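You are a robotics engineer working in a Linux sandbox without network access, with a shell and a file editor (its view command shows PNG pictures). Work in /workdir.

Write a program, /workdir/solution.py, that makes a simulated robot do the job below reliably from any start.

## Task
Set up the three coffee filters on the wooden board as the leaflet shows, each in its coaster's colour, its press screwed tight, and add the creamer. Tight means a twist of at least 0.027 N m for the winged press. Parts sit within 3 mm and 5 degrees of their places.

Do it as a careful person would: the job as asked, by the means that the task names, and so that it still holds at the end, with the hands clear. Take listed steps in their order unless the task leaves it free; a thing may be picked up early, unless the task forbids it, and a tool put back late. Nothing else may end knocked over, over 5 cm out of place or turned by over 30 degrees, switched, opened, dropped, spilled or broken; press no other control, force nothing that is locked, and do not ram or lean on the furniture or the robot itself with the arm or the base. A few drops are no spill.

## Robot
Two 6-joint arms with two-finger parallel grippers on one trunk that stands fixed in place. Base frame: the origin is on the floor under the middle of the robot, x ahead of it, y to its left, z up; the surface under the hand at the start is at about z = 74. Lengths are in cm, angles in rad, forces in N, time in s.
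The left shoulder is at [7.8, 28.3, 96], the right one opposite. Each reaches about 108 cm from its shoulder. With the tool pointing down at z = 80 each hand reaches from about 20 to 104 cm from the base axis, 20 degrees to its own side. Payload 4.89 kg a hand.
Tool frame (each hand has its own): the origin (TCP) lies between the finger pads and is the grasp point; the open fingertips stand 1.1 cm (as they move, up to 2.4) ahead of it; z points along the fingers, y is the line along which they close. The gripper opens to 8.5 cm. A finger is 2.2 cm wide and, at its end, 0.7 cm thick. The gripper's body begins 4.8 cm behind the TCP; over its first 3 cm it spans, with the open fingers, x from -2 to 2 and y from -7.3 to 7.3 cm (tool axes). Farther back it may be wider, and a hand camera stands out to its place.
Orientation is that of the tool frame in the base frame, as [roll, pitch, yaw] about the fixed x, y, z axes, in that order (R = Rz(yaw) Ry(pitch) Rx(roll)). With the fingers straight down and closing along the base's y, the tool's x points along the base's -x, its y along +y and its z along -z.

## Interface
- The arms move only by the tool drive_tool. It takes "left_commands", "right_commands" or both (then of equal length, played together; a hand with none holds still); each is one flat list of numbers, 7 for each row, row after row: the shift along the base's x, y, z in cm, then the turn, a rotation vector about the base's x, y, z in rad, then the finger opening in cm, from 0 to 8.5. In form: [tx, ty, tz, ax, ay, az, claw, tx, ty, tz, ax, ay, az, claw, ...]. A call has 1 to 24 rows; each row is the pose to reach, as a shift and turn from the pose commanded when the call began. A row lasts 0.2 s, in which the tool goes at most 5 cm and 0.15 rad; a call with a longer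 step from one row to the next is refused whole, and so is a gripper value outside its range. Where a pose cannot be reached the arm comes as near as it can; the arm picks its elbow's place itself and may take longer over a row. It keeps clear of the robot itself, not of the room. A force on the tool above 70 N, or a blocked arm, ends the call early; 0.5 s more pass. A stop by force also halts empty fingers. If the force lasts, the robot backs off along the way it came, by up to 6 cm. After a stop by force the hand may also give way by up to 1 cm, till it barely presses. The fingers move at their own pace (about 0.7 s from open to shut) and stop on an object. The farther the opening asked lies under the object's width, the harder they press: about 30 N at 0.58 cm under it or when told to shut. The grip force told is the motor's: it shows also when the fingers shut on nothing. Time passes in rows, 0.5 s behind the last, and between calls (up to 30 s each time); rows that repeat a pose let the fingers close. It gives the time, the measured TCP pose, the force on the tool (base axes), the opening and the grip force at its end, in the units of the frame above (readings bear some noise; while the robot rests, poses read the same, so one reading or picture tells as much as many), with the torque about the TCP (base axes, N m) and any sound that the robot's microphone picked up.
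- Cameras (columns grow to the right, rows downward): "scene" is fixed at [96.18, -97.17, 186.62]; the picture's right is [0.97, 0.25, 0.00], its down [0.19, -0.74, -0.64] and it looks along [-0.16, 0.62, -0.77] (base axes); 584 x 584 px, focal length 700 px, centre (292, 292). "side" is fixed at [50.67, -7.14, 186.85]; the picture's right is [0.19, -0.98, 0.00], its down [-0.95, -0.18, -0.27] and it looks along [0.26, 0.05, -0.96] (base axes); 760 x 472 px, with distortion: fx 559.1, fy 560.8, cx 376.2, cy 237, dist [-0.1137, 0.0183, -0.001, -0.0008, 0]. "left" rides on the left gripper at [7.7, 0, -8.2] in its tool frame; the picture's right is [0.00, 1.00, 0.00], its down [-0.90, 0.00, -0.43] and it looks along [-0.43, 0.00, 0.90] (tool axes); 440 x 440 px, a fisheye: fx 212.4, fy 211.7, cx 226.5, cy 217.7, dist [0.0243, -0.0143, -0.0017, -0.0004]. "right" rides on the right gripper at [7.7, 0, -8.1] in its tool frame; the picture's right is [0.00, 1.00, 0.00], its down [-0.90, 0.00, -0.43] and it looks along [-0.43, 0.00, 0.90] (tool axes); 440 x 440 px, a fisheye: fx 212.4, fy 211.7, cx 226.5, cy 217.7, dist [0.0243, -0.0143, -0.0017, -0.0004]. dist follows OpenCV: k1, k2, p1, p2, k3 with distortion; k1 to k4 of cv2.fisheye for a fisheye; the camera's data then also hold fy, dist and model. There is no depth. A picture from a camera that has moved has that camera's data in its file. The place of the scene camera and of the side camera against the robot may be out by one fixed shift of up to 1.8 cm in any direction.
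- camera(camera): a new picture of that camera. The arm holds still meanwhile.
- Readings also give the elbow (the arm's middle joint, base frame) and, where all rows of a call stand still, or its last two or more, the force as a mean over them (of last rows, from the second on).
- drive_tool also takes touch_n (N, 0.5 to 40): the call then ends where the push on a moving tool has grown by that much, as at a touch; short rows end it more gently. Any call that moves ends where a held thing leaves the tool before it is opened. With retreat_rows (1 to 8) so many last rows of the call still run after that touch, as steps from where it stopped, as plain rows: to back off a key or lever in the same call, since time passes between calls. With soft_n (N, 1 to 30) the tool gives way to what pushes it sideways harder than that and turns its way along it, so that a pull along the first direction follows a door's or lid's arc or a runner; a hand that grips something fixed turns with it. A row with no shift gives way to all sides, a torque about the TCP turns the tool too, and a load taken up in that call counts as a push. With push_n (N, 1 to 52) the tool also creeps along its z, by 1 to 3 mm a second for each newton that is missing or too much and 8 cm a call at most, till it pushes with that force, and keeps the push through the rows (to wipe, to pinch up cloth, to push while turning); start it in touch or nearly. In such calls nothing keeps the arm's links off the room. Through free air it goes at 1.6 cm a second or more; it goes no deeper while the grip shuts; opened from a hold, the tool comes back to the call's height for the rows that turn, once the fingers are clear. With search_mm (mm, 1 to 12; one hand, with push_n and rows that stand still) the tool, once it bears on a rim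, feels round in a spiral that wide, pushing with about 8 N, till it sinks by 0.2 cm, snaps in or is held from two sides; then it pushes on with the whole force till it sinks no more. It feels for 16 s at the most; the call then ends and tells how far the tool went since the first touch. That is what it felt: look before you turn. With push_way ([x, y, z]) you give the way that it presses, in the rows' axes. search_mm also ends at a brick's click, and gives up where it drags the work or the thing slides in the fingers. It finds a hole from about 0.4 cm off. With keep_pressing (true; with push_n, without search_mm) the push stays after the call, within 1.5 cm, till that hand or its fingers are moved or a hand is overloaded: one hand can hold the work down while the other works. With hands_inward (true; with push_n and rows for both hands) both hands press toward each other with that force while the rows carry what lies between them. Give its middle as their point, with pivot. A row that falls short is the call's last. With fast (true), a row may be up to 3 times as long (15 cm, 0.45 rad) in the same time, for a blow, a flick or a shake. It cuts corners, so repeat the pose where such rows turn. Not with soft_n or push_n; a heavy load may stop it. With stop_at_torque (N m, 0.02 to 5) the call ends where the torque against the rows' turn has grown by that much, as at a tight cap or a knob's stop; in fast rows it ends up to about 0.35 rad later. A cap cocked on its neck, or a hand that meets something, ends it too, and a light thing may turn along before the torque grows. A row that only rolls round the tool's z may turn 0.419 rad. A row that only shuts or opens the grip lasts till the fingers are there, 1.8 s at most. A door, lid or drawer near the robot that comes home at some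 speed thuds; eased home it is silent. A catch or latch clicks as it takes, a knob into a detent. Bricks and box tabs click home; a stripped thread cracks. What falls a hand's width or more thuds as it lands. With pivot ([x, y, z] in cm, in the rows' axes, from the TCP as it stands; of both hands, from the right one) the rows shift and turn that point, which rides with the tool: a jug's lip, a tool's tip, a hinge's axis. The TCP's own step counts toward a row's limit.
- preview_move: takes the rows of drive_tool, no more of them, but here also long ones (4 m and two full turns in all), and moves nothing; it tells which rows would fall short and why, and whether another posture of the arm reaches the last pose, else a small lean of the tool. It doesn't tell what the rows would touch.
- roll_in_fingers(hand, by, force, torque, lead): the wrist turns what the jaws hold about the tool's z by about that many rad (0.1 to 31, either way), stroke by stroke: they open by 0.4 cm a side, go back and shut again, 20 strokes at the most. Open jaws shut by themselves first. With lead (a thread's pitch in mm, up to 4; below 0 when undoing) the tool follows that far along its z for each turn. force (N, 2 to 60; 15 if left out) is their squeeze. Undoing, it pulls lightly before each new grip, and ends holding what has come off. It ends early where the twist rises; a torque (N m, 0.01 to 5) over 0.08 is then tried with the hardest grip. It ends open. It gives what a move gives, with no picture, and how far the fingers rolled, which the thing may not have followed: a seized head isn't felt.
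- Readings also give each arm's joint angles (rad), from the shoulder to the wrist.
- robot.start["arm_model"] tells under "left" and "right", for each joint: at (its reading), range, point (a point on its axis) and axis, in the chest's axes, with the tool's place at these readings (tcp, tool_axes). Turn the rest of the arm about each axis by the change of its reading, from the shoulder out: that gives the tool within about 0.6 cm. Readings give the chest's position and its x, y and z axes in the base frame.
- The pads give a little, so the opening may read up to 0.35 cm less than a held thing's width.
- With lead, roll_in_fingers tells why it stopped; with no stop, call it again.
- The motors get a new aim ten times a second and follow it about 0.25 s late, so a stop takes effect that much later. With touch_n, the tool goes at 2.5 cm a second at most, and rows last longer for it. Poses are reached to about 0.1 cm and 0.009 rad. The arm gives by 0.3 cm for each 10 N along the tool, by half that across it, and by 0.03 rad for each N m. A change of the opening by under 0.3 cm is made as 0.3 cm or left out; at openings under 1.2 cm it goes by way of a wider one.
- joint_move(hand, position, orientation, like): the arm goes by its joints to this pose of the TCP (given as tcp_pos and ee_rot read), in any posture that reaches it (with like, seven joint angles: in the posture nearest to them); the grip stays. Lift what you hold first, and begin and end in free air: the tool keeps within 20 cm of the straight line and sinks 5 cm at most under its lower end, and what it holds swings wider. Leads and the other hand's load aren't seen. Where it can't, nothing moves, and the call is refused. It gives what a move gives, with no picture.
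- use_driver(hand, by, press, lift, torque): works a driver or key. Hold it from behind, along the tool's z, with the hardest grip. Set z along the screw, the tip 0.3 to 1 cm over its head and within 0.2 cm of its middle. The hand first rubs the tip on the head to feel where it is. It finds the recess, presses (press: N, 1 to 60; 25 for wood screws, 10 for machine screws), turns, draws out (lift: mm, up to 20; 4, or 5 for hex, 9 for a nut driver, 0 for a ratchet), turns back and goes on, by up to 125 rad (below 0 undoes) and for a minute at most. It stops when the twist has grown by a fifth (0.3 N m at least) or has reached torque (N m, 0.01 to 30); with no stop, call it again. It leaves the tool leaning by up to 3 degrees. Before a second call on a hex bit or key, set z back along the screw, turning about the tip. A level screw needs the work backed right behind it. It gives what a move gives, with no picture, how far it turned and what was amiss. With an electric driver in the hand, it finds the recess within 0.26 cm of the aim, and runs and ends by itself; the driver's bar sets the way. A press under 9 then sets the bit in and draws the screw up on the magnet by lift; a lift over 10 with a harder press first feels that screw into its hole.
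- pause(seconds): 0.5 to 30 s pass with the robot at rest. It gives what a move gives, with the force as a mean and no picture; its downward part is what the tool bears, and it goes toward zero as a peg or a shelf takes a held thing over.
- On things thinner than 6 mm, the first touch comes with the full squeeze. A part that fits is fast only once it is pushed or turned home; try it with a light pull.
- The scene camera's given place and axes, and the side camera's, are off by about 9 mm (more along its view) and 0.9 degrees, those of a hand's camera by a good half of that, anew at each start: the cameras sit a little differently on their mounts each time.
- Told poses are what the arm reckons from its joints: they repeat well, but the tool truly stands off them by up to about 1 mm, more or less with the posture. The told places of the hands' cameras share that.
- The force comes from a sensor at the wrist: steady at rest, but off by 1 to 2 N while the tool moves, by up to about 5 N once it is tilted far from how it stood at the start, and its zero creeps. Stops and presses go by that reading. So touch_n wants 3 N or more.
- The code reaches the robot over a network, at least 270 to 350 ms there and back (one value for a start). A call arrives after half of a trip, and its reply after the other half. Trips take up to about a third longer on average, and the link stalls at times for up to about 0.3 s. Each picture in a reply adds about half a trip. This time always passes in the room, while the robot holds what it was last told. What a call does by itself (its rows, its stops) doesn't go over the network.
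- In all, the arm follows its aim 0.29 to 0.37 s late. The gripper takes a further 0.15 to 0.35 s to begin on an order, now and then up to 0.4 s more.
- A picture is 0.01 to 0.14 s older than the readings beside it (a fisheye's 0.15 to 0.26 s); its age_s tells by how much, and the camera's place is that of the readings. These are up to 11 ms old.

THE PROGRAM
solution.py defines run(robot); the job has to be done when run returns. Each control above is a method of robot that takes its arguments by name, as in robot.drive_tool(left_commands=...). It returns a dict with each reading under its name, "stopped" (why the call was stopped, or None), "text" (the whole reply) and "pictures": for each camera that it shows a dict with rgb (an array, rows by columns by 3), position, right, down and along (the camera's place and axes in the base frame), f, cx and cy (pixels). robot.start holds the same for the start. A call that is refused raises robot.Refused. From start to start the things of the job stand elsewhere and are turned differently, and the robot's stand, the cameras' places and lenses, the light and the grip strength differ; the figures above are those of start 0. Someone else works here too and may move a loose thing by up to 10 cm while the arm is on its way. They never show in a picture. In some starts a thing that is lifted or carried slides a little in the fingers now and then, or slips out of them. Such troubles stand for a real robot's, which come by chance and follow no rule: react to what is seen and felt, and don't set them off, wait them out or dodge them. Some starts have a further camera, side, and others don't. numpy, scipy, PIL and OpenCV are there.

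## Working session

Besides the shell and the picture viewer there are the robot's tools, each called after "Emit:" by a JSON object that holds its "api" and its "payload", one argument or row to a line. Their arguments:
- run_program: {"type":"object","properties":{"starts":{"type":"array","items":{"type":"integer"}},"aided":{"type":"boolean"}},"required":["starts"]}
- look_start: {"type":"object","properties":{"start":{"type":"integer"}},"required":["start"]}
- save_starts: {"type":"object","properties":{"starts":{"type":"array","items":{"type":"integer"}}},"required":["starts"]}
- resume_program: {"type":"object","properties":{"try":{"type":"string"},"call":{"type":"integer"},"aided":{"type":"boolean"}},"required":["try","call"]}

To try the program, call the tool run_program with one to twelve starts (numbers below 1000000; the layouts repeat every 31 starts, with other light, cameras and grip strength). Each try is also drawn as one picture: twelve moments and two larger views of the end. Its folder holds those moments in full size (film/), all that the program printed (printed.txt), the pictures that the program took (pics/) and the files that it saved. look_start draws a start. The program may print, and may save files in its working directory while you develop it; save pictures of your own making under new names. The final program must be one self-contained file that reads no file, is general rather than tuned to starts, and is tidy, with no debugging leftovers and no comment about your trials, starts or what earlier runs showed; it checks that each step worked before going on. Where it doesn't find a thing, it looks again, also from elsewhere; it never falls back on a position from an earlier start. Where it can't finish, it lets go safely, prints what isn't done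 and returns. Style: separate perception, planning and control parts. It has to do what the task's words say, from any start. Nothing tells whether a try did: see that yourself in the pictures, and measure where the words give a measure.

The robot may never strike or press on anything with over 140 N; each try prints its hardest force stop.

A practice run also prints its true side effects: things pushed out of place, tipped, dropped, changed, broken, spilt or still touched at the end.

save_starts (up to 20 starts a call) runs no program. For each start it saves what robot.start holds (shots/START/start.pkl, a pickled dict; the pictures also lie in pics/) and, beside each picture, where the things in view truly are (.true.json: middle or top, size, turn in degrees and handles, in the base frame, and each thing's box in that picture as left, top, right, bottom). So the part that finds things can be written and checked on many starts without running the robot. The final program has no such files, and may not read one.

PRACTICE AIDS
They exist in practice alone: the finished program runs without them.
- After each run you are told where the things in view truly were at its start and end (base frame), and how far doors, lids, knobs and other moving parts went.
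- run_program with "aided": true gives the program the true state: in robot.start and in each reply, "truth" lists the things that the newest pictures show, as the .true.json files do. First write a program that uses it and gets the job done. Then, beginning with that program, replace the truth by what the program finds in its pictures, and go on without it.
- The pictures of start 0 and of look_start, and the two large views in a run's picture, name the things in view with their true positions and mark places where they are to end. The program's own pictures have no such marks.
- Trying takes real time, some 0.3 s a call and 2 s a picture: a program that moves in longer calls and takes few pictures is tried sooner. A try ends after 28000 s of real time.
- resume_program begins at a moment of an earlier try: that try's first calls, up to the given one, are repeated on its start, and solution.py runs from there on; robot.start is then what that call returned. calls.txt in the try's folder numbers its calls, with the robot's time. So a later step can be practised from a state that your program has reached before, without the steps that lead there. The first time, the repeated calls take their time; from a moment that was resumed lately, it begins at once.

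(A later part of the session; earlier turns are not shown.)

```bash
cd /workdir && cat src/s3_control.py
```

```text
from s2_planning import *  # build: drop

# ============================================================================
# Control
# ============================================================================

ROW_SHIFT, ROW_TURN, MOST_ROWS = 4.5, 0.13, 23


class Slipped(Trouble):
    """The fingers no longer hold the part."""


class Rig:
    """The robot's hands and hand cameras, with a check after every move."""

    def __init__(self, robot):
        self.robot, self.state = robot, robot.start
        self.opening = {side: min(8.5, self.width(side)) for side in SIDES}
        self.held = dict.fromkeys(SIDES)

    def frame(self, side):
        frame = shift(*self.state[f"{side}_tcp_pos"])
        frame[:3, :3] = Rotation.from_euler("xyz", self.state[f"{side}_ee_rot"]).as_matrix()
        return frame

    def width(self, side):
        return self.state[f"{side}_grip_width"]

    def force(self, side):
        return np.array(self.state[f"{side}_force"])

    def twist(self, side):  # debug
        return self.state[f"{side}_torque"][2]  # debug

    def photograph(self, side):
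        return self.robot.camera(camera=side)["pictures"][side]

    def drive(self, side, frames, **options):
        """One call through the tool frames. Tells whether it ended at a touch, twist or search asked for."""
        start = self.frame(side)
        frames = np.array(frames)
        rows = np.column_stack([frames[:, :3, 3] - start[:3, 3],
                                Rotation.from_matrix(frames[:, :3, :3] @ start[:3, :3].T).as_rotvec(),
                                np.full(len(frames), self.opening[side])])
        try:
            self.state = self.robot.drive_tool(**{f"{side}_commands": rows.ravel().tolist()}, **options)
        except self.robot.Refused as refusal:
            raise Trouble(f"a move was refused: {refusal}") from refusal
        stopped = self.state["stopped"] or ""
        if self.held[side] is not None and ("left the tool" in stopped or not self.holds(side)):
            self.held[side] = None
            raise Slipped("it slipped out of the fingers")
        if stopped and "asked" not in stopped and "search_mm" not in options:
            raise Trouble(stopped)
        return bool(stopped)

    def holds(self, side):
        return self.state[f"{side}_grip_force"] > 8 and self.width(side) > self.opening[side] + 0.25

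    def follow(self, side, poses, pace=1.0):
        """Goes through the poses in free air, easing in and out of each leg."""
        calls = [[]]
        for a, b in zip(poses, poses[1:]):
            steps = max(np.linalg.norm(b[:3] - a[:3]) / ROW_SHIFT, np.linalg.norm(b[3:] - a[3:]) / ROW_TURN) / pace
            if steps < 0.01:
                continue
            legs = np.linspace(a, b, int(steps / (MOST_ROWS - 4)) + 2)
            count = int(steps / (len(legs) - 1)) + 3
            speeds = np.minimum(np.minimum(np.arange(count), np.arange(count)[::-1]) * 0.4 + 0.35, 1)
            while speeds.max() / speeds.sum() * steps / (len(legs) - 1) > 1:
                speeds = np.insert(speeds, count // 2, 1.0)
            for first, last in zip(legs, legs[1:]):
                if len(calls[-1]) + len(speeds) > MOST_ROWS:
                    calls.append([])
                calls[-1] += list(first + np.cumsum(speeds)[:, None] / speeds.sum() * (last - first))
        for rows in filter(None, calls):
            self.drive(side, tool_frames(np.array(rows + rows[-1:])))
            error = inverse(tool_frames(rows[-1])[0]) @ self.frame(side)
            if np.linalg.norm(error[:3, 3]) > 0.8 or Rotation.from_matrix(error[:3, :3]).magnitude() > 4 * DEG:
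                raise Trouble("the arm fell short of a pose")

    def shift_to(self, side, goal, pace=0.6):
        """A straight move in free air."""
        self.follow(side, ARMS[side].poses(np.array([self.frame(side), goal])), pace)

    def feel_to(self, side, goal, step=0.45, touch=4.0):
        """A slow straight move that ends at a touch. Tells whether it did."""
        a, b = ARMS[side].poses(np.array([self.frame(side), goal]))
        rows = densify(np.array([a, b]), step, 0.03)[1:]
        for first in range(0, len(rows), MOST_ROWS):
            if self.drive(side, tool_frames(rows[first:first + MOST_ROWS]), touch_n=touch):
                return True
        return False

    def feel_for_hole(self, side):
        """Circles with a light push downwards until what the hand holds sinks in."""
        self.drive(side, [self.frame(side)], push_n=4, search_mm=3, push_way=[0, 0, -1])

    def open_to(self, side, opening):
        self.held[side] = None
        if abs(opening - self.opening[side]) > 0.01:
            self.opening[side] = opening
            self.drive(side, [self.frame(side)])

    def close_on(self, side, width):
        """Shuts the fingers on something that thick, or raises."""
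        self.open_to(side, max(0.0, width - 0.8))
        if not self.holds(side) or abs(self.width(side) - width) > 0.5:
            found = self.width(side)
            self.open_to(side, opening_for(max(width, found)))
            raise Trouble(f"the fingers shut to {found:.1f} cm, not to {width:.1f} cm")
        self.held[side] = width

    def spin(self, side, angle, rise=0.0, step=0.36, **options):
        """Turns the upright tool about its axis, after a rise if one is given. Tells whether it was stopped."""
        start = shift(z=rise) @ self.frame(side)
        turns = [start @ turn(-Z * share) for share in np.linspace(0, angle, int(abs(angle) / step) + 2)[1:]]
        return self.drive(side, [start] * (3 if rise else 0) + turns + turns[-1:], **options)


class Winder:
    """Turns an upright wing clockwise, and takes hold of it anew when the wrist runs out of travel."""

    OPENING, RISE = 1.8, 2.8
    GIVE = 0.05     # cm that the arm yields to each newton of push

    def __init__(self, rig, side, point, span, wing):
        """point: where the TCP holds the wing; span: the headings open to the tool; wing: the wing's heading."""
        self.rig, self.side, self.point = rig, side, point
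        self.low, self.high = span
        self.angle = self.high - (self.high - wing) % np.pi
        self.push = 0.0

    def frame(self, rise=0.0):
        return shift(z=rise) @ tool_frame(*self.point, self.angle)

    def take_hold(self):
        self.rig.shift_to(self.side, self.frame(1.7))
        if self.rig.feel_to(self.side, self.frame(), 0.35):
            raise Trouble("the fingers did not get round the wing")
        self.rig.close_on(self.side, PRESS.width)

    def ease_off(self):
        """Takes the push off, which lets the arm, and with it the work, spring back onto the axis."""
        self.rig.drive(self.side, [shift(z=self.GIVE * self.push) @ self.rig.frame(self.side)] * 3)
        self.push = 0.0

    def let_go(self, back=0.0):
        self.rig.open_to(self.side, self.OPENING)
        self.rig.spin(self.side, back, self.RISE)
        self.angle += back

    def make_way(self, amount):
        if self.angle - amount < self.low and self.angle + np.pi <= self.high:
            self.let_go(np.pi)
            self.take_hold()

    def wind(self, amount, push):
        """Turns the wing while pushing it down."""
        while amount > 0.01:
            self.make_way(amount)
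            stroke = min(amount, self.angle - self.low, np.pi)
            self.rig.spin(self.side, -stroke, push_n=push)
            self.angle, self.push, amount = self.angle - stroke, push, amount - stroke

    def meets_twist(self, twist, push):
        """Whether a short, slow turn meets that twist, in N m."""
        rig, amount = self.rig, 12 * DEG
        self.make_way(amount)
        rig.drive(self.side, [rig.frame(self.side)] * 5, push_n=push)
        met = rig.spin(self.side, -amount, step=0.06, push_n=push, stop_at_torque=twist)
        self.angle, self.push = ARMS[self.side].poses(rig.frame(self.side)[None])[0, 3], 0.0 if met else push
        return met
```

```bash
cd /workdir && cat src/s2_planning.py
```

```text
from s0_model import *  # build: drop

# ============================================================================
# Planning
# ============================================================================

HEADINGS = np.arange(0, 360, 15) * DEG
LEANS = np.array([0, 15, -15, 25, -25, 35, -35, 42, -42, 49, -49, 56, -56, 63, -63]) * DEG
ROOMY = 2.0             # a gap from which more room is no better
TIGHT = 0.25            # the least gap that a pose may have
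PAD_OVER_TABLE = 0.25
APPROACH = 7.0          # how far from a grip the hand looks, and withdraws to
CAMERA, CAMERA_AXIS = np.array([7.7, 0.0, -8.15]), np.array([-0.43, 0.0, 0.9])

OVER_KNOBS = (4.3, 5.5)
WING_WIDTH = 2.2
# Where a fallen part can be taken: from its foot or its top, the band as seen from there, its width.
FALLEN_HOLDS = {GLASS: [(False, GLASS.band, GLASS.width), (True, (4.8, 7.5), 5.25)],
                CREAMER: [(False, CREAMER.band, CREAMER.width)],
                PLATE: [(True, (1.25, 1.87), 4.8)],
                CUP: [(False, OVER_KNOBS, CUP.width), (True, (3.0, 5.5), CUP.width)],
                LID: [(False, (-0.5, 0.85), 5.76)]}
# Holds on a lying press: where along it, how thick it is there, how far past its axis the fingertips go, the
# tool's turn from its axis, leans and rolls in degrees, how far the hold may be raised, and how poor it is.
Hold = namedtuple("Hold", "along width depth across leans rolls slack cost")
PRESS_HOLDS = [Hold(2.6, 0.96, 1.0, 0, range(-60, 21, 10), (0, 15, -15, 28, -28), 0.5, 0.6),
               Hold(0.1, 4.3, 1.0, 0, range(10, 61, 10), (0, 15, -15), 0.4, 2.0),
               Hold(0.1, 0.2, -0.85, 90, range(-70, 71, 10), (0, 12, -12), 0.0, 3.0),
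               Hold(2.6, 5.2, 1.0, 90, range(-60, 61, 10), (0,), 1.2, 2.0)]
# Tilts, in degrees, from which flat parts drop back onto their feet.
DROPS_UPRIGHT = {LID: (25, 42), PLATE: (56, 68)}

# How a lid goes onto its cup: its low side is hooked over the rim, drawn against it, and it is levelled.
# Each stage gives how far that side is out from the cup and above its place there, and the tilt.
HINGING = ((0.6, 1.2, 17 * DEG), (0.6, 0.0, 17 * DEG), (-0.15, 0.0, 17 * DEG), (-0.15, 0.0, 0.0), (0.0, -1.0, 0.0))

# A part in the hand: its frame is in the tool frame, or None once it is let go.
Load = namedtuple("Load", "part frame")
# A way to take a part. A "firm" one is good enough to set the part up with.
Grip = namedtuple("Grip", "frame width cost firm")
# Where a part goes: the spot, the ways it may lie there, how far it sinks, and the parts that bear it.
Goal = namedtuple("Goal", "spot rests sink bearers")
Transfer = namedtuple("Transfer", "part side grip goal cost")


def opening_for(width):
    return min(8.5, width + 2.0)


def backed_off(frames, distance=APPROACH):
    """Tool frames withdrawn between straight up and straight back."""
    frames = np.array(frames)
    frames[..., :3, 3] += distance * unit(Z - frames[..., :3, 2])
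    return frames


def lift_of(part):
    """The rise that frees a part from what it is on."""
    return shift(z=max(3.0, part.kind.sag + 0.8) + (0.0 if part.on_table else part.kind.sink))


def hover_of(kind, goal):
    """The rise from a goal at which a part stays clear of it, even if it slides in the fingers."""
    return shift(z=goal.sink + kind.sag + 0.6)


def over_floor(frame, width, part):
    """The tool frame, raised as far as its pads need to stay off what the part lies on, and by how much."""
    pads = np.vstack([piece.centres for opening in (width, opening_for(width))
                      for piece in hand_pieces(opening) if piece.radius == 0])
    floor = TABLE if part.on_table else TABLE + max(part.floor, BOARD_HEIGHT) + 0.1
    rise = max(0.0, floor + PAD_OVER_TABLE - carry(frame, pads)[:, 2].min())
    return shift(z=rise) @ frame, rise


def band_grip(lean, band, width):
    """The tool frame, in a part's, that centres the pads on a band of it."""
    low, high = band
    frame = tool_frame(0, 0, 0, 0, lean)
    pad = carry(frame, np.array(list(itertools.product(
        np.linspace(-1.1, 1.1, 23), [0], fingertip(width) - np.linspace(0, 3.75, 38)))))
    lowest = pad[:, 2].min()
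    middle = pad[pad[:, 2] <= lowest + high - low, 0].mean()
    return shift(-middle, 0, low - lowest) @ frame


def upright_grips(part):
    kind = part.kind
    for lean in LEANS:
        cost = (lean / (40 * DEG)) ** 2 * (2 if kind in (PLATE, LID) else 1) + 0.3 * (lean < 0)
        grip, over_knobs = (band_grip(lean, band, kind.width) for band in (kind.band, OVER_KNOBS))
        for angle in (0, np.pi) if kind is PRESS else HEADINGS:
            if kind is CUP and abs(wrap(angle, np.pi)) > 31 * DEG:
                yield Grip(part.frame @ turn(Z * angle) @ over_knobs, kind.width, cost + 1.5, True)
            else:
                yield Grip(part.frame @ turn(Z * angle) @ grip, kind.width, cost,
                           kind is not PRESS or abs(lean) < 30 * DEG)


def fallen_grips(part):
    """Across a part that lies on its side or upside down, with the fingers closing about level."""
    level = heading(part.frame[2, :2])
    angles = np.array([level + flip + aside * DEG for flip in (0, np.pi) for aside in (0, 15, -15)])
    for from_foot, band, width in FALLEN_HOLDS[part.kind]:
        end = shift(z=part.kind.height) @ turn(X * np.pi) if from_foot else UPRIGHT
        for lean in np.array([35, 42, 49, 56, 63, 70, 80, 90]) * DEG:
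            for angle, way in itertools.product(angles if part.lying else HEADINGS, (1, -1)):
                grip = part.frame @ turn(Z * angle) @ end @ band_grip(way * lean, band, width)
                if grip[2, 2] < -np.cos(66 * DEG) and over_floor(grip, width, part)[1] == 0:
                    yield Grip(grip, width, 8 * grip[2, 1] ** 2, False)


def lying_press_grips(part):
    """By the faces or the edges of the wing or of the disc, by the stem, or by its two ends."""
    frame = part.frame
    for quarter, width in enumerate((PRESS.width, WING_WIDTH) * 2):
        wing = frame @ turn(Z * quarter * 90 * DEG)
        if wing[2, 0] < 0 and abs(wing[2, 1]) < 0.35:
            for lean, flip in itertools.product(np.array([42, 48, 54, 60, 64, 75, 88]) * DEG, (0, np.pi)):
                grip = wing @ band_grip(lean, PRESS.band, width) @ turn(Z * flip)
                yield Grip(over_floor(grip, width, part)[0], width, 0.3 * abs(lean / (54 * DEG) - 1), False)
    level = shift(*frame[:3, 3]) @ turn(Z * heading(frame[:, 2])) @ turn(Y * (tilt_of(frame) - 90 * DEG))
    for hold in PRESS_HOLDS if abs(frame[2, 0]) > 0.9 else PRESS_HOLDS[:-1]:
        for lean, roll, flip in itertools.product(hold.leans, hold.rolls, (0, np.pi)):
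            grip = (level @ shift(x=hold.along) @ tool_frame(0, 0, 0, hold.across * DEG, lean * DEG, roll * DEG)
                    @ shift(z=hold.depth - fingertip(hold.width)) @ turn(Z * flip))
            grip, rise = over_floor(grip, hold.width, part)
            if rise <= hold.slack:
                yield Grip(grip, hold.width, hold.cost + (roll / 20) ** 2 + (lean / 60) ** 2, False)


def grips_for(part):
    if part.upright:
        return list(upright_grips(part))
    return list(lying_press_grips(part) if part.kind is PRESS else fallen_grips(part))


def ways_to_lay(part):
    """Groups of rests in which a part is better placed for what comes next, the best first.

    Let go at a slight tilt, it drops onto its foot. One that cannot be righted in one go is laid
    on its side with its top towards the robot.
    """
    kind, towards_robot = part.kind, range(135, 226, 15)
    if part.upright:
        return [all_round(UPRIGHT)]
    laid = all_round(turn(-Z * part.bearing) @ resting(kind, shift(*-part.frame[:3, 3]) @ part.frame), towards_robot)
    if kind is PRESS:
        return [all_round(UPRIGHT), laid]
    rolls = range(0, 360, 15)
    ways = [all_round(UPRIGHT)] + [[rest for roll in rolls for rest in all_round(tipped(kind, tilt, roll))]
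                                   for tilt in DROPS_UPRIGHT.get(kind, ())]
    if part.lying:
        return ways + [laid]
    return ways + [[rest for roll in rolls for rest in all_round(tipped(kind, 90, roll), towards_robot)]]


def hinging(tool, load, direction):
    """Tool frames that hook a lid over its cup's rim on that side, and level it; tool: the one that has it home."""
    depth, hinge = CUP.seat + CUP.height - LID.seat, np.array([2.6, 0, 0.5])
    seat = shift(*(tool @ load.frame)[:3, 3]) @ turn(Z * direction)
    return np.array([seat @ shift(hinge[0] + out, 0, depth + up) @ turn(Y * tilt) @ shift(*-hinge) @ inverse(seat) @ tool
                     for out, up, tilt in HINGING])


def densify(poses, step=1.5, angle=0.08):
    pieces = [poses[:1]]
    for a, b in zip(poses, poses[1:]):
        count = max(np.linalg.norm(b[:3] - a[:3]) / step, np.linalg.norm(b[3:] - a[3:]) / angle)
        pieces.append(np.linspace(a, b, int(count) + 2)[1:])
    return np.vstack(pieces)


def travel(a, b):
    """How long the way between poses is, in cm, a turn counted as the hand's time for it."""
    change = b - a
    return np.maximum(np.linalg.norm(change[..., :3], axis=-1), 30 * np.linalg.norm(change[..., 3:], axis=-1))


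def crowding(gaps):
    return (np.maximum(ROOMY - gaps, 0) / ROOMY) ** 2


def beside_board(local):
    """How far points, given in the board's frame, are beside the board."""
    low, high = np.transpose(BOARD_SPAN)
    return np.linalg.norm(np.maximum(np.maximum(low - local[..., :2], local[..., :2] - high), 0), axis=-1)


def body_spheres(side, frames, width):
    """Centres (per frame) and radii of the spheres of a hand and its arm; which are fingers; joint margins."""
    pieces = hand_pieces(width)
    counts = [len(piece.centres) for piece in pieces]
    margin, _, arm = ARMS[side].solve(frames)
    centres = np.concatenate([carry(frames, np.vstack([piece.centres for piece in pieces])), arm], axis=1)
    radii = np.append(np.repeat([piece.radius for piece in pieces], counts), Arm.RADII)
    fingers = np.append(np.repeat([piece.finger for piece in pieces], counts), np.zeros(len(Arm.RADII), bool))
    return centres, radii, fingers, margin


class Planner:
    """Chooses hands, grips, viewpoints and ways that keep clear of everything known."""

    def __init__(self, world):
        self.world = world
        self.wary = False   # whether to stay above anything that may stand on the table unknown
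        self.misses = Counter()     # how often each (kind, width) of grip has failed
        self.random = np.random.default_rng(0)

    def park(self, side):
        sign = ARMS[side].sign
        return tool_frame(42, 25 * sign, 103, 0)

    def fixed_gaps(self, centres):
        """Distances of points from the walls, the railing and the leaflet."""
        world = self.world
        local = carry(inverse(world.board), centres)
        x, y, z = np.moveaxis(local, -1, 0)
        wall = np.where(x > TABLE_SPAN[0][0] - 15, TABLE_SPAN[1][1] - 1.0 - y, np.inf)
        railing = np.maximum(y - RAILING_Y - 1.0, z - RAILING_TOP - 1.0)
        leaflet, spare = (world.leaflet, 0.5) if world.leaflet is not None else (world.board @ shift(x=25), 6.0)
        x, y, z = np.moveaxis(carry(inverse(leaflet), centres), -1, 0)
        face = (z - 1.0) * np.sin(LEAFLET_LEAN) - x * np.cos(LEAFLET_LEAN)
        beyond = np.maximum([np.maximum(face, -1.0 - x), np.abs(y) - LEAFLET_WIDTH / 2,
                             z - 1.0 - LEAFLET_LENGTH * np.cos(LEAFLET_LEAN)], 0)
        sheet = np.linalg.norm(beyond, axis=0) - spare
        return np.min([wall, railing, sheet, TABLE_SPAN[0][1] - 1.0 - local[..., 0]], axis=0)

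    def floor_gaps(self, centres, wary):
        """Distances of points from the table (if wary, from what may stand on it) and from the board."""
        local = carry(inverse(self.world.board), centres)
        x, y, z = np.moveaxis(local, -1, 0)
        rings = [np.hypot(x, y - place) - COASTER.radius for place in COASTER_PLACES]
        rings.append(np.hypot(x, y - CREAMER_PLACE) - SMALL_COASTER.radius)
        board = np.minimum(np.hypot(beside_board(local), np.maximum(z - BOARD_HEIGHT, 0)),
                           np.hypot(np.maximum(np.min(rings, axis=0), 0), np.maximum(z - BOARD_HEIGHT - COASTER_HEIGHT, 0)))
        return z - (GLASS.height + 1.0 if wary else 0.0), board

    def gaps(self, side, frames, width, load=None, touch=None, other=None, slack=0.0):
        """The least gap of arm, hand and load at each tool frame; negative where it cannot go.

        touch: for poses in contact, the parts that fingers and load may meet; they may then
        come down to the table too. In free air, room is left for the load to slide down.
        other: the other hand's frame, if it is not parked.
        """
        centres, radii, near, margin = body_spheres(side, frames, width)
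        result = np.full(len(frames), -10.0)
        usable = margin >= -slack
        if not usable.any():
            return result
        frames, centres = frames[usable], centres[usable]
        hand_end = len(radii) - len(Arm.RADII)
        own = self.between(centres[:, hand_end - 5:hand_end], radii[hand_end - 5:hand_end],
                           centres[:, hand_end:hand_end + Arm.WRIST], Arm.RADII[:Arm.WRIST])
        opposite = SIDES[1 - SIDES.index(side)]
        their, their_radii = body_spheres(opposite, (self.park(opposite) if other is None else other)[None], 8.5)[:2]
        large, their_large = radii > 0.8, their_radii > 0.8
        mutual = self.between(centres[:, large], radii[large], their[:, their_large], their_radii[their_large]) - 3.0
        if load is not None and load.frame is not None:
            points = carry(frames @ load.frame, load.part.kind.corners[::2])
            if touch is None:
                points = np.concatenate([points, points - load.part.kind.sag * Z], axis=1)
            centres = np.concatenate([centres, points], axis=1)
            radii = np.append(radii, np.zeros(points.shape[1]))
            near = np.append(near, np.ones(points.shape[1], bool))
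        table, board = self.floor_gaps(centres, self.wary)
        if touch is not None:
            table[:, near] = np.where(table[:, near] - radii[near] > -0.2, np.inf, -1.0)
            board[:, len(their_radii):] = np.inf
        gap = np.min([self.fixed_gaps(centres), table, board], axis=0) - radii
        for part in self.world.parts:
            if load is not None and part is load.part:
                continue
            close = np.abs(centres - part.middle).max(-1) < radii + 8.5
            if touch is not None and part in touch:
                close &= ~near
            if close.any():
                sizes = np.broadcast_to(radii, close.shape)[close]
                gap[close] = np.minimum(gap[close], part.distances(centres[close]) - sizes)
        result[usable] = np.min([gap.min(1), own, mutual], axis=0)
        return result

    @staticmethod
    def between(centres, radii, others, other_radii):
        distance = np.linalg.norm(centres[:, :, None] - others[:, None], axis=-1)
        return (distance - radii[:, None] - other_radii).min((1, 2))

    def stroke_costs(self, side, starts, ends, width, load=None, touch=None):
        """How crowded and stretched straight moves without a turn are; infinite where they cannot be made."""
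        least = np.full(len(starts), np.inf)
        for share in (0.0, 1.0, 0.33, 0.67):
            open_ = least > TIGHT
            if open_.any():
                frames = starts[open_] + share * (ends[open_] - starts[open_])
                least[open_] = np.minimum(least[open_], self.gaps(side, frames, width, load, touch))
        margin = np.minimum(ARMS[side].solve(starts)[0], ARMS[side].solve(ends)[0])
        return np.where(least > TIGHT, 5 * crowding(least) + np.maximum(1 - margin / 0.25, 0), np.inf)

    def hazards(self, frames, load):
        """How much harm the load would do if it fell at each tool frame: more from high up, and on other things."""
        kind = load.part.kind
        middles = (frames @ load.frame @ shift(z=kind.height / 2))[:, :3, 3]
        beside = [np.linalg.norm((middles - part.middle)[:, :2], axis=1) - part.kind.radius
                  for part in self.world.parts if part is not load.part]
        beside.append(beside_board(carry(inverse(self.world.board), middles)))
        return (middles[:, 2] - TABLE) / 8 + 2 * np.clip(1 - (np.min(beside, axis=0) - kind.radius) / 3, 0, 2)

    def route(self, side, start, goal, width, load=None, other=None, rounds=1):
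        """Poses to pass through from one tool frame to another in free air, or None.

        A hand that starts too near to something has to get away from it and stay away.
        rounds: in how many rounds, at the least, ways are tried.
        """
        a, b = ARMS[side].poses(np.array([start, goal]))
        slack = max(0.07, 0.03 - ARMS[side].solve(start[None])[0][0])
        up = np.eye(6)[2]
        rises = (0, 3, 7, 12, 18)
        ways = [np.array([a, a + first * up, b + last * up, b]) for first in rises for last in rises]
        best, best_cost = None, np.inf
        for done in range(4):
            if best is not None and done >= rounds:
                break
            for cost, way in sorted(((self.effort(way, load), way) for way in ways), key=lambda entry: entry[0]):
                if cost >= best_cost:
                    break
                gaps = self.gaps(side, tool_frames(densify(way)), width, load, other=other, slack=slack)
                cost += 25 * crowding(gaps).sum()
                needed = np.clip(np.maximum.accumulate(gaps) - 0.15, -9.0, TIGHT - 0.1)
                if (gaps >= needed).all() and cost < best_cost:
                    best, best_cost = way, cost
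            ways = [self.detour(side, a, b) if best is None else self.sidestep(a, b) for _ in range(40)]
        return best

    def effort(self, way, load):
        """The length of a way, in which the stretches count more where a load had better not fall."""
        poses = densify(way)
        steps = travel(poses[:-1], poses[1:])
        return steps.sum() + (0.0 if load is None else steps @ self.hazards(tool_frames(poses[1:]), load))

    def sidestep(self, a, b):
        """A way with a random bend to the side, low down."""
        via = a + self.random.uniform(0.3, 1.0) * (b - a)
        via[:2] += self.random.normal(0, 0.3 * np.linalg.norm((b - a)[:2]), 2)
        via[2] = min(a[2], b[2]) + self.random.uniform(0.5, 3.0)
        rise = np.eye(6)[2]
        climb = max(b[2] - via[2], 0.0) * self.random.choice([0.0, 0.6, 1.0])
        return np.array([a, a + rise, via, via + climb * rise, b + self.random.choice([0, 2]) * rise, b])

    def detour(self, side, a, b):
        """A way with a random bend towards the free air in front of the robot."""
        via = a + self.random.uniform() * (b - a)
        via[:3] += self.random.uniform(0, 1) * (np.array([58, 12 * ARMS[side].sign, 102]) - via[:3])
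        via[:3] += self.random.normal(0, 5, 3)
        first, last = self.random.choice([0, 3, 7, 12], 2)
        return np.array([a, a + first * np.eye(6)[2], via, b + last * np.eye(6)[2], b])

    def retreat(self, side, start, width):
        """The roomiest of the tool frames that lie a straight withdrawal away."""
        ends = np.array([backed_off(start), shift(z=APPROACH) @ start, start @ shift(z=-APPROACH)])
        return ends[np.minimum(self.gaps(side, ends, width, slack=0.07), ROOMY).argmax()]

    def viewpoints(self, side, point, distance, start, slant=0.0, direction=None):
        """Tool frames whose camera has the point in clear view from that far, the best first.

        slant: the wished angle of the view from the vertical; direction: its wished heading.
        """
        sight = np.array([-np.sin(14 * DEG), 0, np.cos(14 * DEG)])
        frames = tool_frames(np.array([(0, 0, 0, angle, lean, 0) for angle in HEADINGS
                                       for lean in np.arange(-50, 51, 10) * DEG]))
        frames[:, :3, 3] = point - carry(frames, (CAMERA + distance * sight)[None])[:, 0]
        looks = frames[:, :3, :3] @ sight
        poses = ARMS[side].poses(frames)
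        cost = (np.abs(np.arccos(-looks[:, 2]) - slant) / (15 * DEG)
                + travel(ARMS[side].poses(start[None]), poses) / 40)
        if direction is not None:
            cost += np.abs(wrap(poses[:, 3] - direction)) / (15 * DEG)
        gaps = self.gaps(side, frames, 8.5)
        cost = np.where(gaps > 1.5, cost + 3 * crowding(gaps / 2), np.inf)
        return [frames[i] for i in np.argsort(cost) if np.isfinite(cost[i])]

    def placings(self, side, load, width, goal, start):
        """Costs and tool frames for putting a held part down at a goal, the best first."""
        frames = goal.spot @ np.array(goal.rests) @ inverse(load.frame)
        frames = frames[(frames[:, 2, 2] < -np.cos(72 * DEG)) & (np.abs(frames[:, 2, 1]) < 0.55)]
        if not len(frames):
            return []
        cost = (self.stroke_costs(side, frames, hover_of(load.part.kind, goal) @ frames, width, load, goal.bearers)
                + self.stroke_costs(side, frames, backed_off(frames), opening_for(width), Load(load.part, None),
                                    goal.bearers))
        poses = ARMS[side].poses(frames)
        cost += travel(ARMS[side].poses(start[None]), poses) / 80 + (poses[:, 4] / (80 * DEG)) ** 2
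        return [(cost[i], frames[i]) for i in np.argsort(cost) if np.isfinite(cost[i])]

    def pickings(self, side, part, grips):
        """Costs of taking a part with each of the grips, the best first."""
        options, touch = [], (part, *self.world.below(part))
        for width in {grip.width for grip in grips}:
            alike = [grip for grip in grips if grip.width == width]
            frames = np.array([grip.frame for grip in alike])
            cost = self.stroke_costs(side, frames, backed_off(frames), opening_for(width), None, touch)
            fit = np.isfinite(cost)
            if fit.any():
                cost[fit] += self.stroke_costs(side, frames[fit], lift_of(part) @ frames[fit], width, None, touch)
            cost += np.abs(ARMS[side].poses(frames)[:, 3]) / 5 + 1.5 * self.misses[part.kind, width]
            options += [(more + grip.cost, grip) for more, grip in zip(cost, alike) if np.isfinite(more)]
        return sorted(options, key=lambda option: option[0])

    def transfer(self, part, goals, busy=None, firm=True):
        """The best hand and grip for taking a part to one of the goals, or None.

        busy: the hand that is out already, and so a little better to use.
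        """
        grips = [grip for grip in grips_for(part) if grip.firm or not firm]
        options = sorted(((cost + 0.4 * (side != busy), side, grip) for side in SIDES
                          for cost, grip in self.pickings(side, part, grips)), key=lambda option: option[0])
        found = []
        for cost, side, grip in options[:80]:
            if found and cost + 0.5 > min(transfer.cost for transfer, _ in found):
                break
            load = Load(part, inverse(grip.frame) @ part.frame)
            for goal in goals:
                found += [(Transfer(part, side, grip, goal, cost + more), frame)
                          for more, frame in self.placings(side, load, grip.width, goal, grip.frame)[:1]]
        for transfer, frame in sorted(found, key=lambda entry: entry[0].cost)[:4]:
            side, grip = transfer.side, transfer.grip
            load = Load(part, inverse(grip.frame) @ part.frame)
            hover = hover_of(part.kind, transfer.goal) @ frame
            if (self.route(side, self.park(side), backed_off(grip.frame), 8.5) is not None
                    and self.route(side, lift_of(part) @ grip.frame, hover, grip.width, load) is not None):
                return transfer
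        return None

    def lowering(self, side, load, width, tool, goal):
        """Tool frames that lead from the hover to beyond a goal; tool: the one that has the part at the goal."""
        if load.part.kind is LID and goal.bearers:
            ways = [hinging(tool, load, heading(tool[:, 0]) + flip) for flip in (0, np.pi)]
            costs = [self.stroke_costs(side, way[:1], way[1:2], width, load, goal.bearers)[0] for way in ways]
            if np.isfinite(min(costs)):
                return ways[np.argmin(costs)]
        return [shift(z=goal.sink + 0.6) @ tool, shift(z=-1.4) @ tool]

    def free_spots(self, part):
        """Clear places on the table in front of the board, nearest to the part first."""
        spots = []
        for x, y in itertools.product((-20, -14), range(-36, 31, 6)):
            spot = self.world.board @ shift(x, y)
            room = min((np.linalg.norm(other.middle[:2] - spot[:2, 3]) - other.kind.radius
                        for other in self.world.parts if other is not part), default=99.0)
            if room > part.kind.radius + 3.0:
                spots.append((np.linalg.norm(spot[:2, 3] - part.middle[:2]) + abs(y) - 3 * min(room, 12), spot))
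        return [spot for _, spot in sorted(spots, key=lambda entry: entry[0])]

    def sight_of(self, side, hover, width, load, rim):
        """A tool frame near the hover from which the camera sees a rim past the held part."""
        offsets = np.vstack([circle(radius, up, 12) for radius in (4, 6.5, 9) for up in (1.5, 4, 7)])
        frames = np.array([shift(*offset) @ hover for offset in offsets])
        pieces = hand_pieces(width)[:-3]
        held = carry(load.frame, load.part.kind.corners[::2])
        centres = np.vstack([piece.centres for piece in pieces] + [held, (held + held.mean(0)) / 2])
        radii = np.concatenate([np.full(len(piece.centres), piece.radius) for piece in pieces] + [np.zeros(2 * len(held))])
        reach = np.linalg.norm(centres - CAMERA, axis=1)
        rays = carry(inverse(frames), rim) - CAMERA
        hidden = (unit(rays) @ unit(centres - CAMERA).T > np.sqrt(1 - ((radii + 0.8) / reach) ** 2)).any(-1)
        seen = (~hidden & (unit(rays) @ CAMERA_AXIS > np.cos(47 * DEG))).mean(1)
        way = carry(frames, CAMERA[None])[:, 0] - rim.mean(0)
        slant = np.arccos(unit(way)[:, 2])
        gaps = self.gaps(side, frames, width, load)
        cost = (8 * (1 - seen) + (slant / (40 * DEG)) ** 2 + np.linalg.norm(way, axis=1) / 10
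                + np.linalg.norm(offsets, axis=1) / 10 + 3 * crowding(gaps))
        return frames[np.where(gaps > 0.6, cost, np.inf).argmin()] if gaps.max() > 0.6 else hover

    def staging(self, parts, busy):
        """A transfer of one of the parts to a free spot in front, from where it is easier to set up; or None."""
        choices = [(rank, part, rests) for part in parts for rank, rests in enumerate(ways_to_lay(part))]
        for _, part, rests in sorted(choices, key=lambda choice: choice[0]):
            spots = self.free_spots(part)
            for some in (spots[:3], spots[3:9]):
                if transfer := self.transfer(part, [Goal(spot, rests, 0.0, ()) for spot in some], busy, firm=False):
                    return transfer
        return None

    def blockers(self, parts, busy):
        """The fewest of the nearest loose neighbours without which one of the parts could be staged."""
        everything = self.world.parts
        neighbours = sorted((other for other in everything if not other.placed and other not in parts),
                            key=lambda other: min(np.linalg.norm(other.middle - part.middle) for part in parts))
        try:
            for count in range(1, 5):
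                self.world.parts = [other for other in everything if other not in neighbours[:count]]
                if self.staging(parts, busy):
                    return neighbours[:count]
        finally:
            self.world.parts = everything
        return []

    def way_out(self, side, load, width, start):
        """A goal at which the hand can put down what it holds, if need be just as it holds it; or None."""
        part = load.part
        as_held = all_round(resting(part.kind, shift(*-part.frame[:3, 3]) @ part.frame))
        ways = [all_round(UPRIGHT)] + ([all_round(tipped(PRESS, 101.5, roll)) for roll in (0, 180)] * (part.kind is PRESS))
        for rests, spot in itertools.product(ways + [as_held], self.free_spots(part)):
            goal = Goal(spot, rests, 0.0, ())
            if self.placings(side, load, width, goal, start):
                return goal
        return None

    def screwing(self, top, bearers, busy):
        """The hand that can turn farthest about the vertical over a point, and the headings that it may have."""
        options = []
        for side in SIDES:
            poses = ARMS[side].poses(np.array([tool_frame(*top, angle) for angle in np.arange(0, 360, 5) * DEG]))
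            poses = poses[np.argsort(poses[:, 3])]
            frames = tool_frames(poses)
            cost = self.stroke_costs(side, frames, shift(z=3.0) @ frames, 2.0, None, bearers)
            for usable, run in itertools.groupby(range(len(poses)), key=lambda index: np.isfinite(cost[index])):
                run = list(run)
                span = poses[run[0], 3], poses[run[-1], 3]
                if usable and span[1] - span[0] > 200 * DEG:
                    options.append((np.median(cost[run]) - (span[1] - span[0]) + 0.2 * (side != busy), side, span))
        if not options:
            raise Trouble("no hand can turn the press")
        return min(options)[1:]
```

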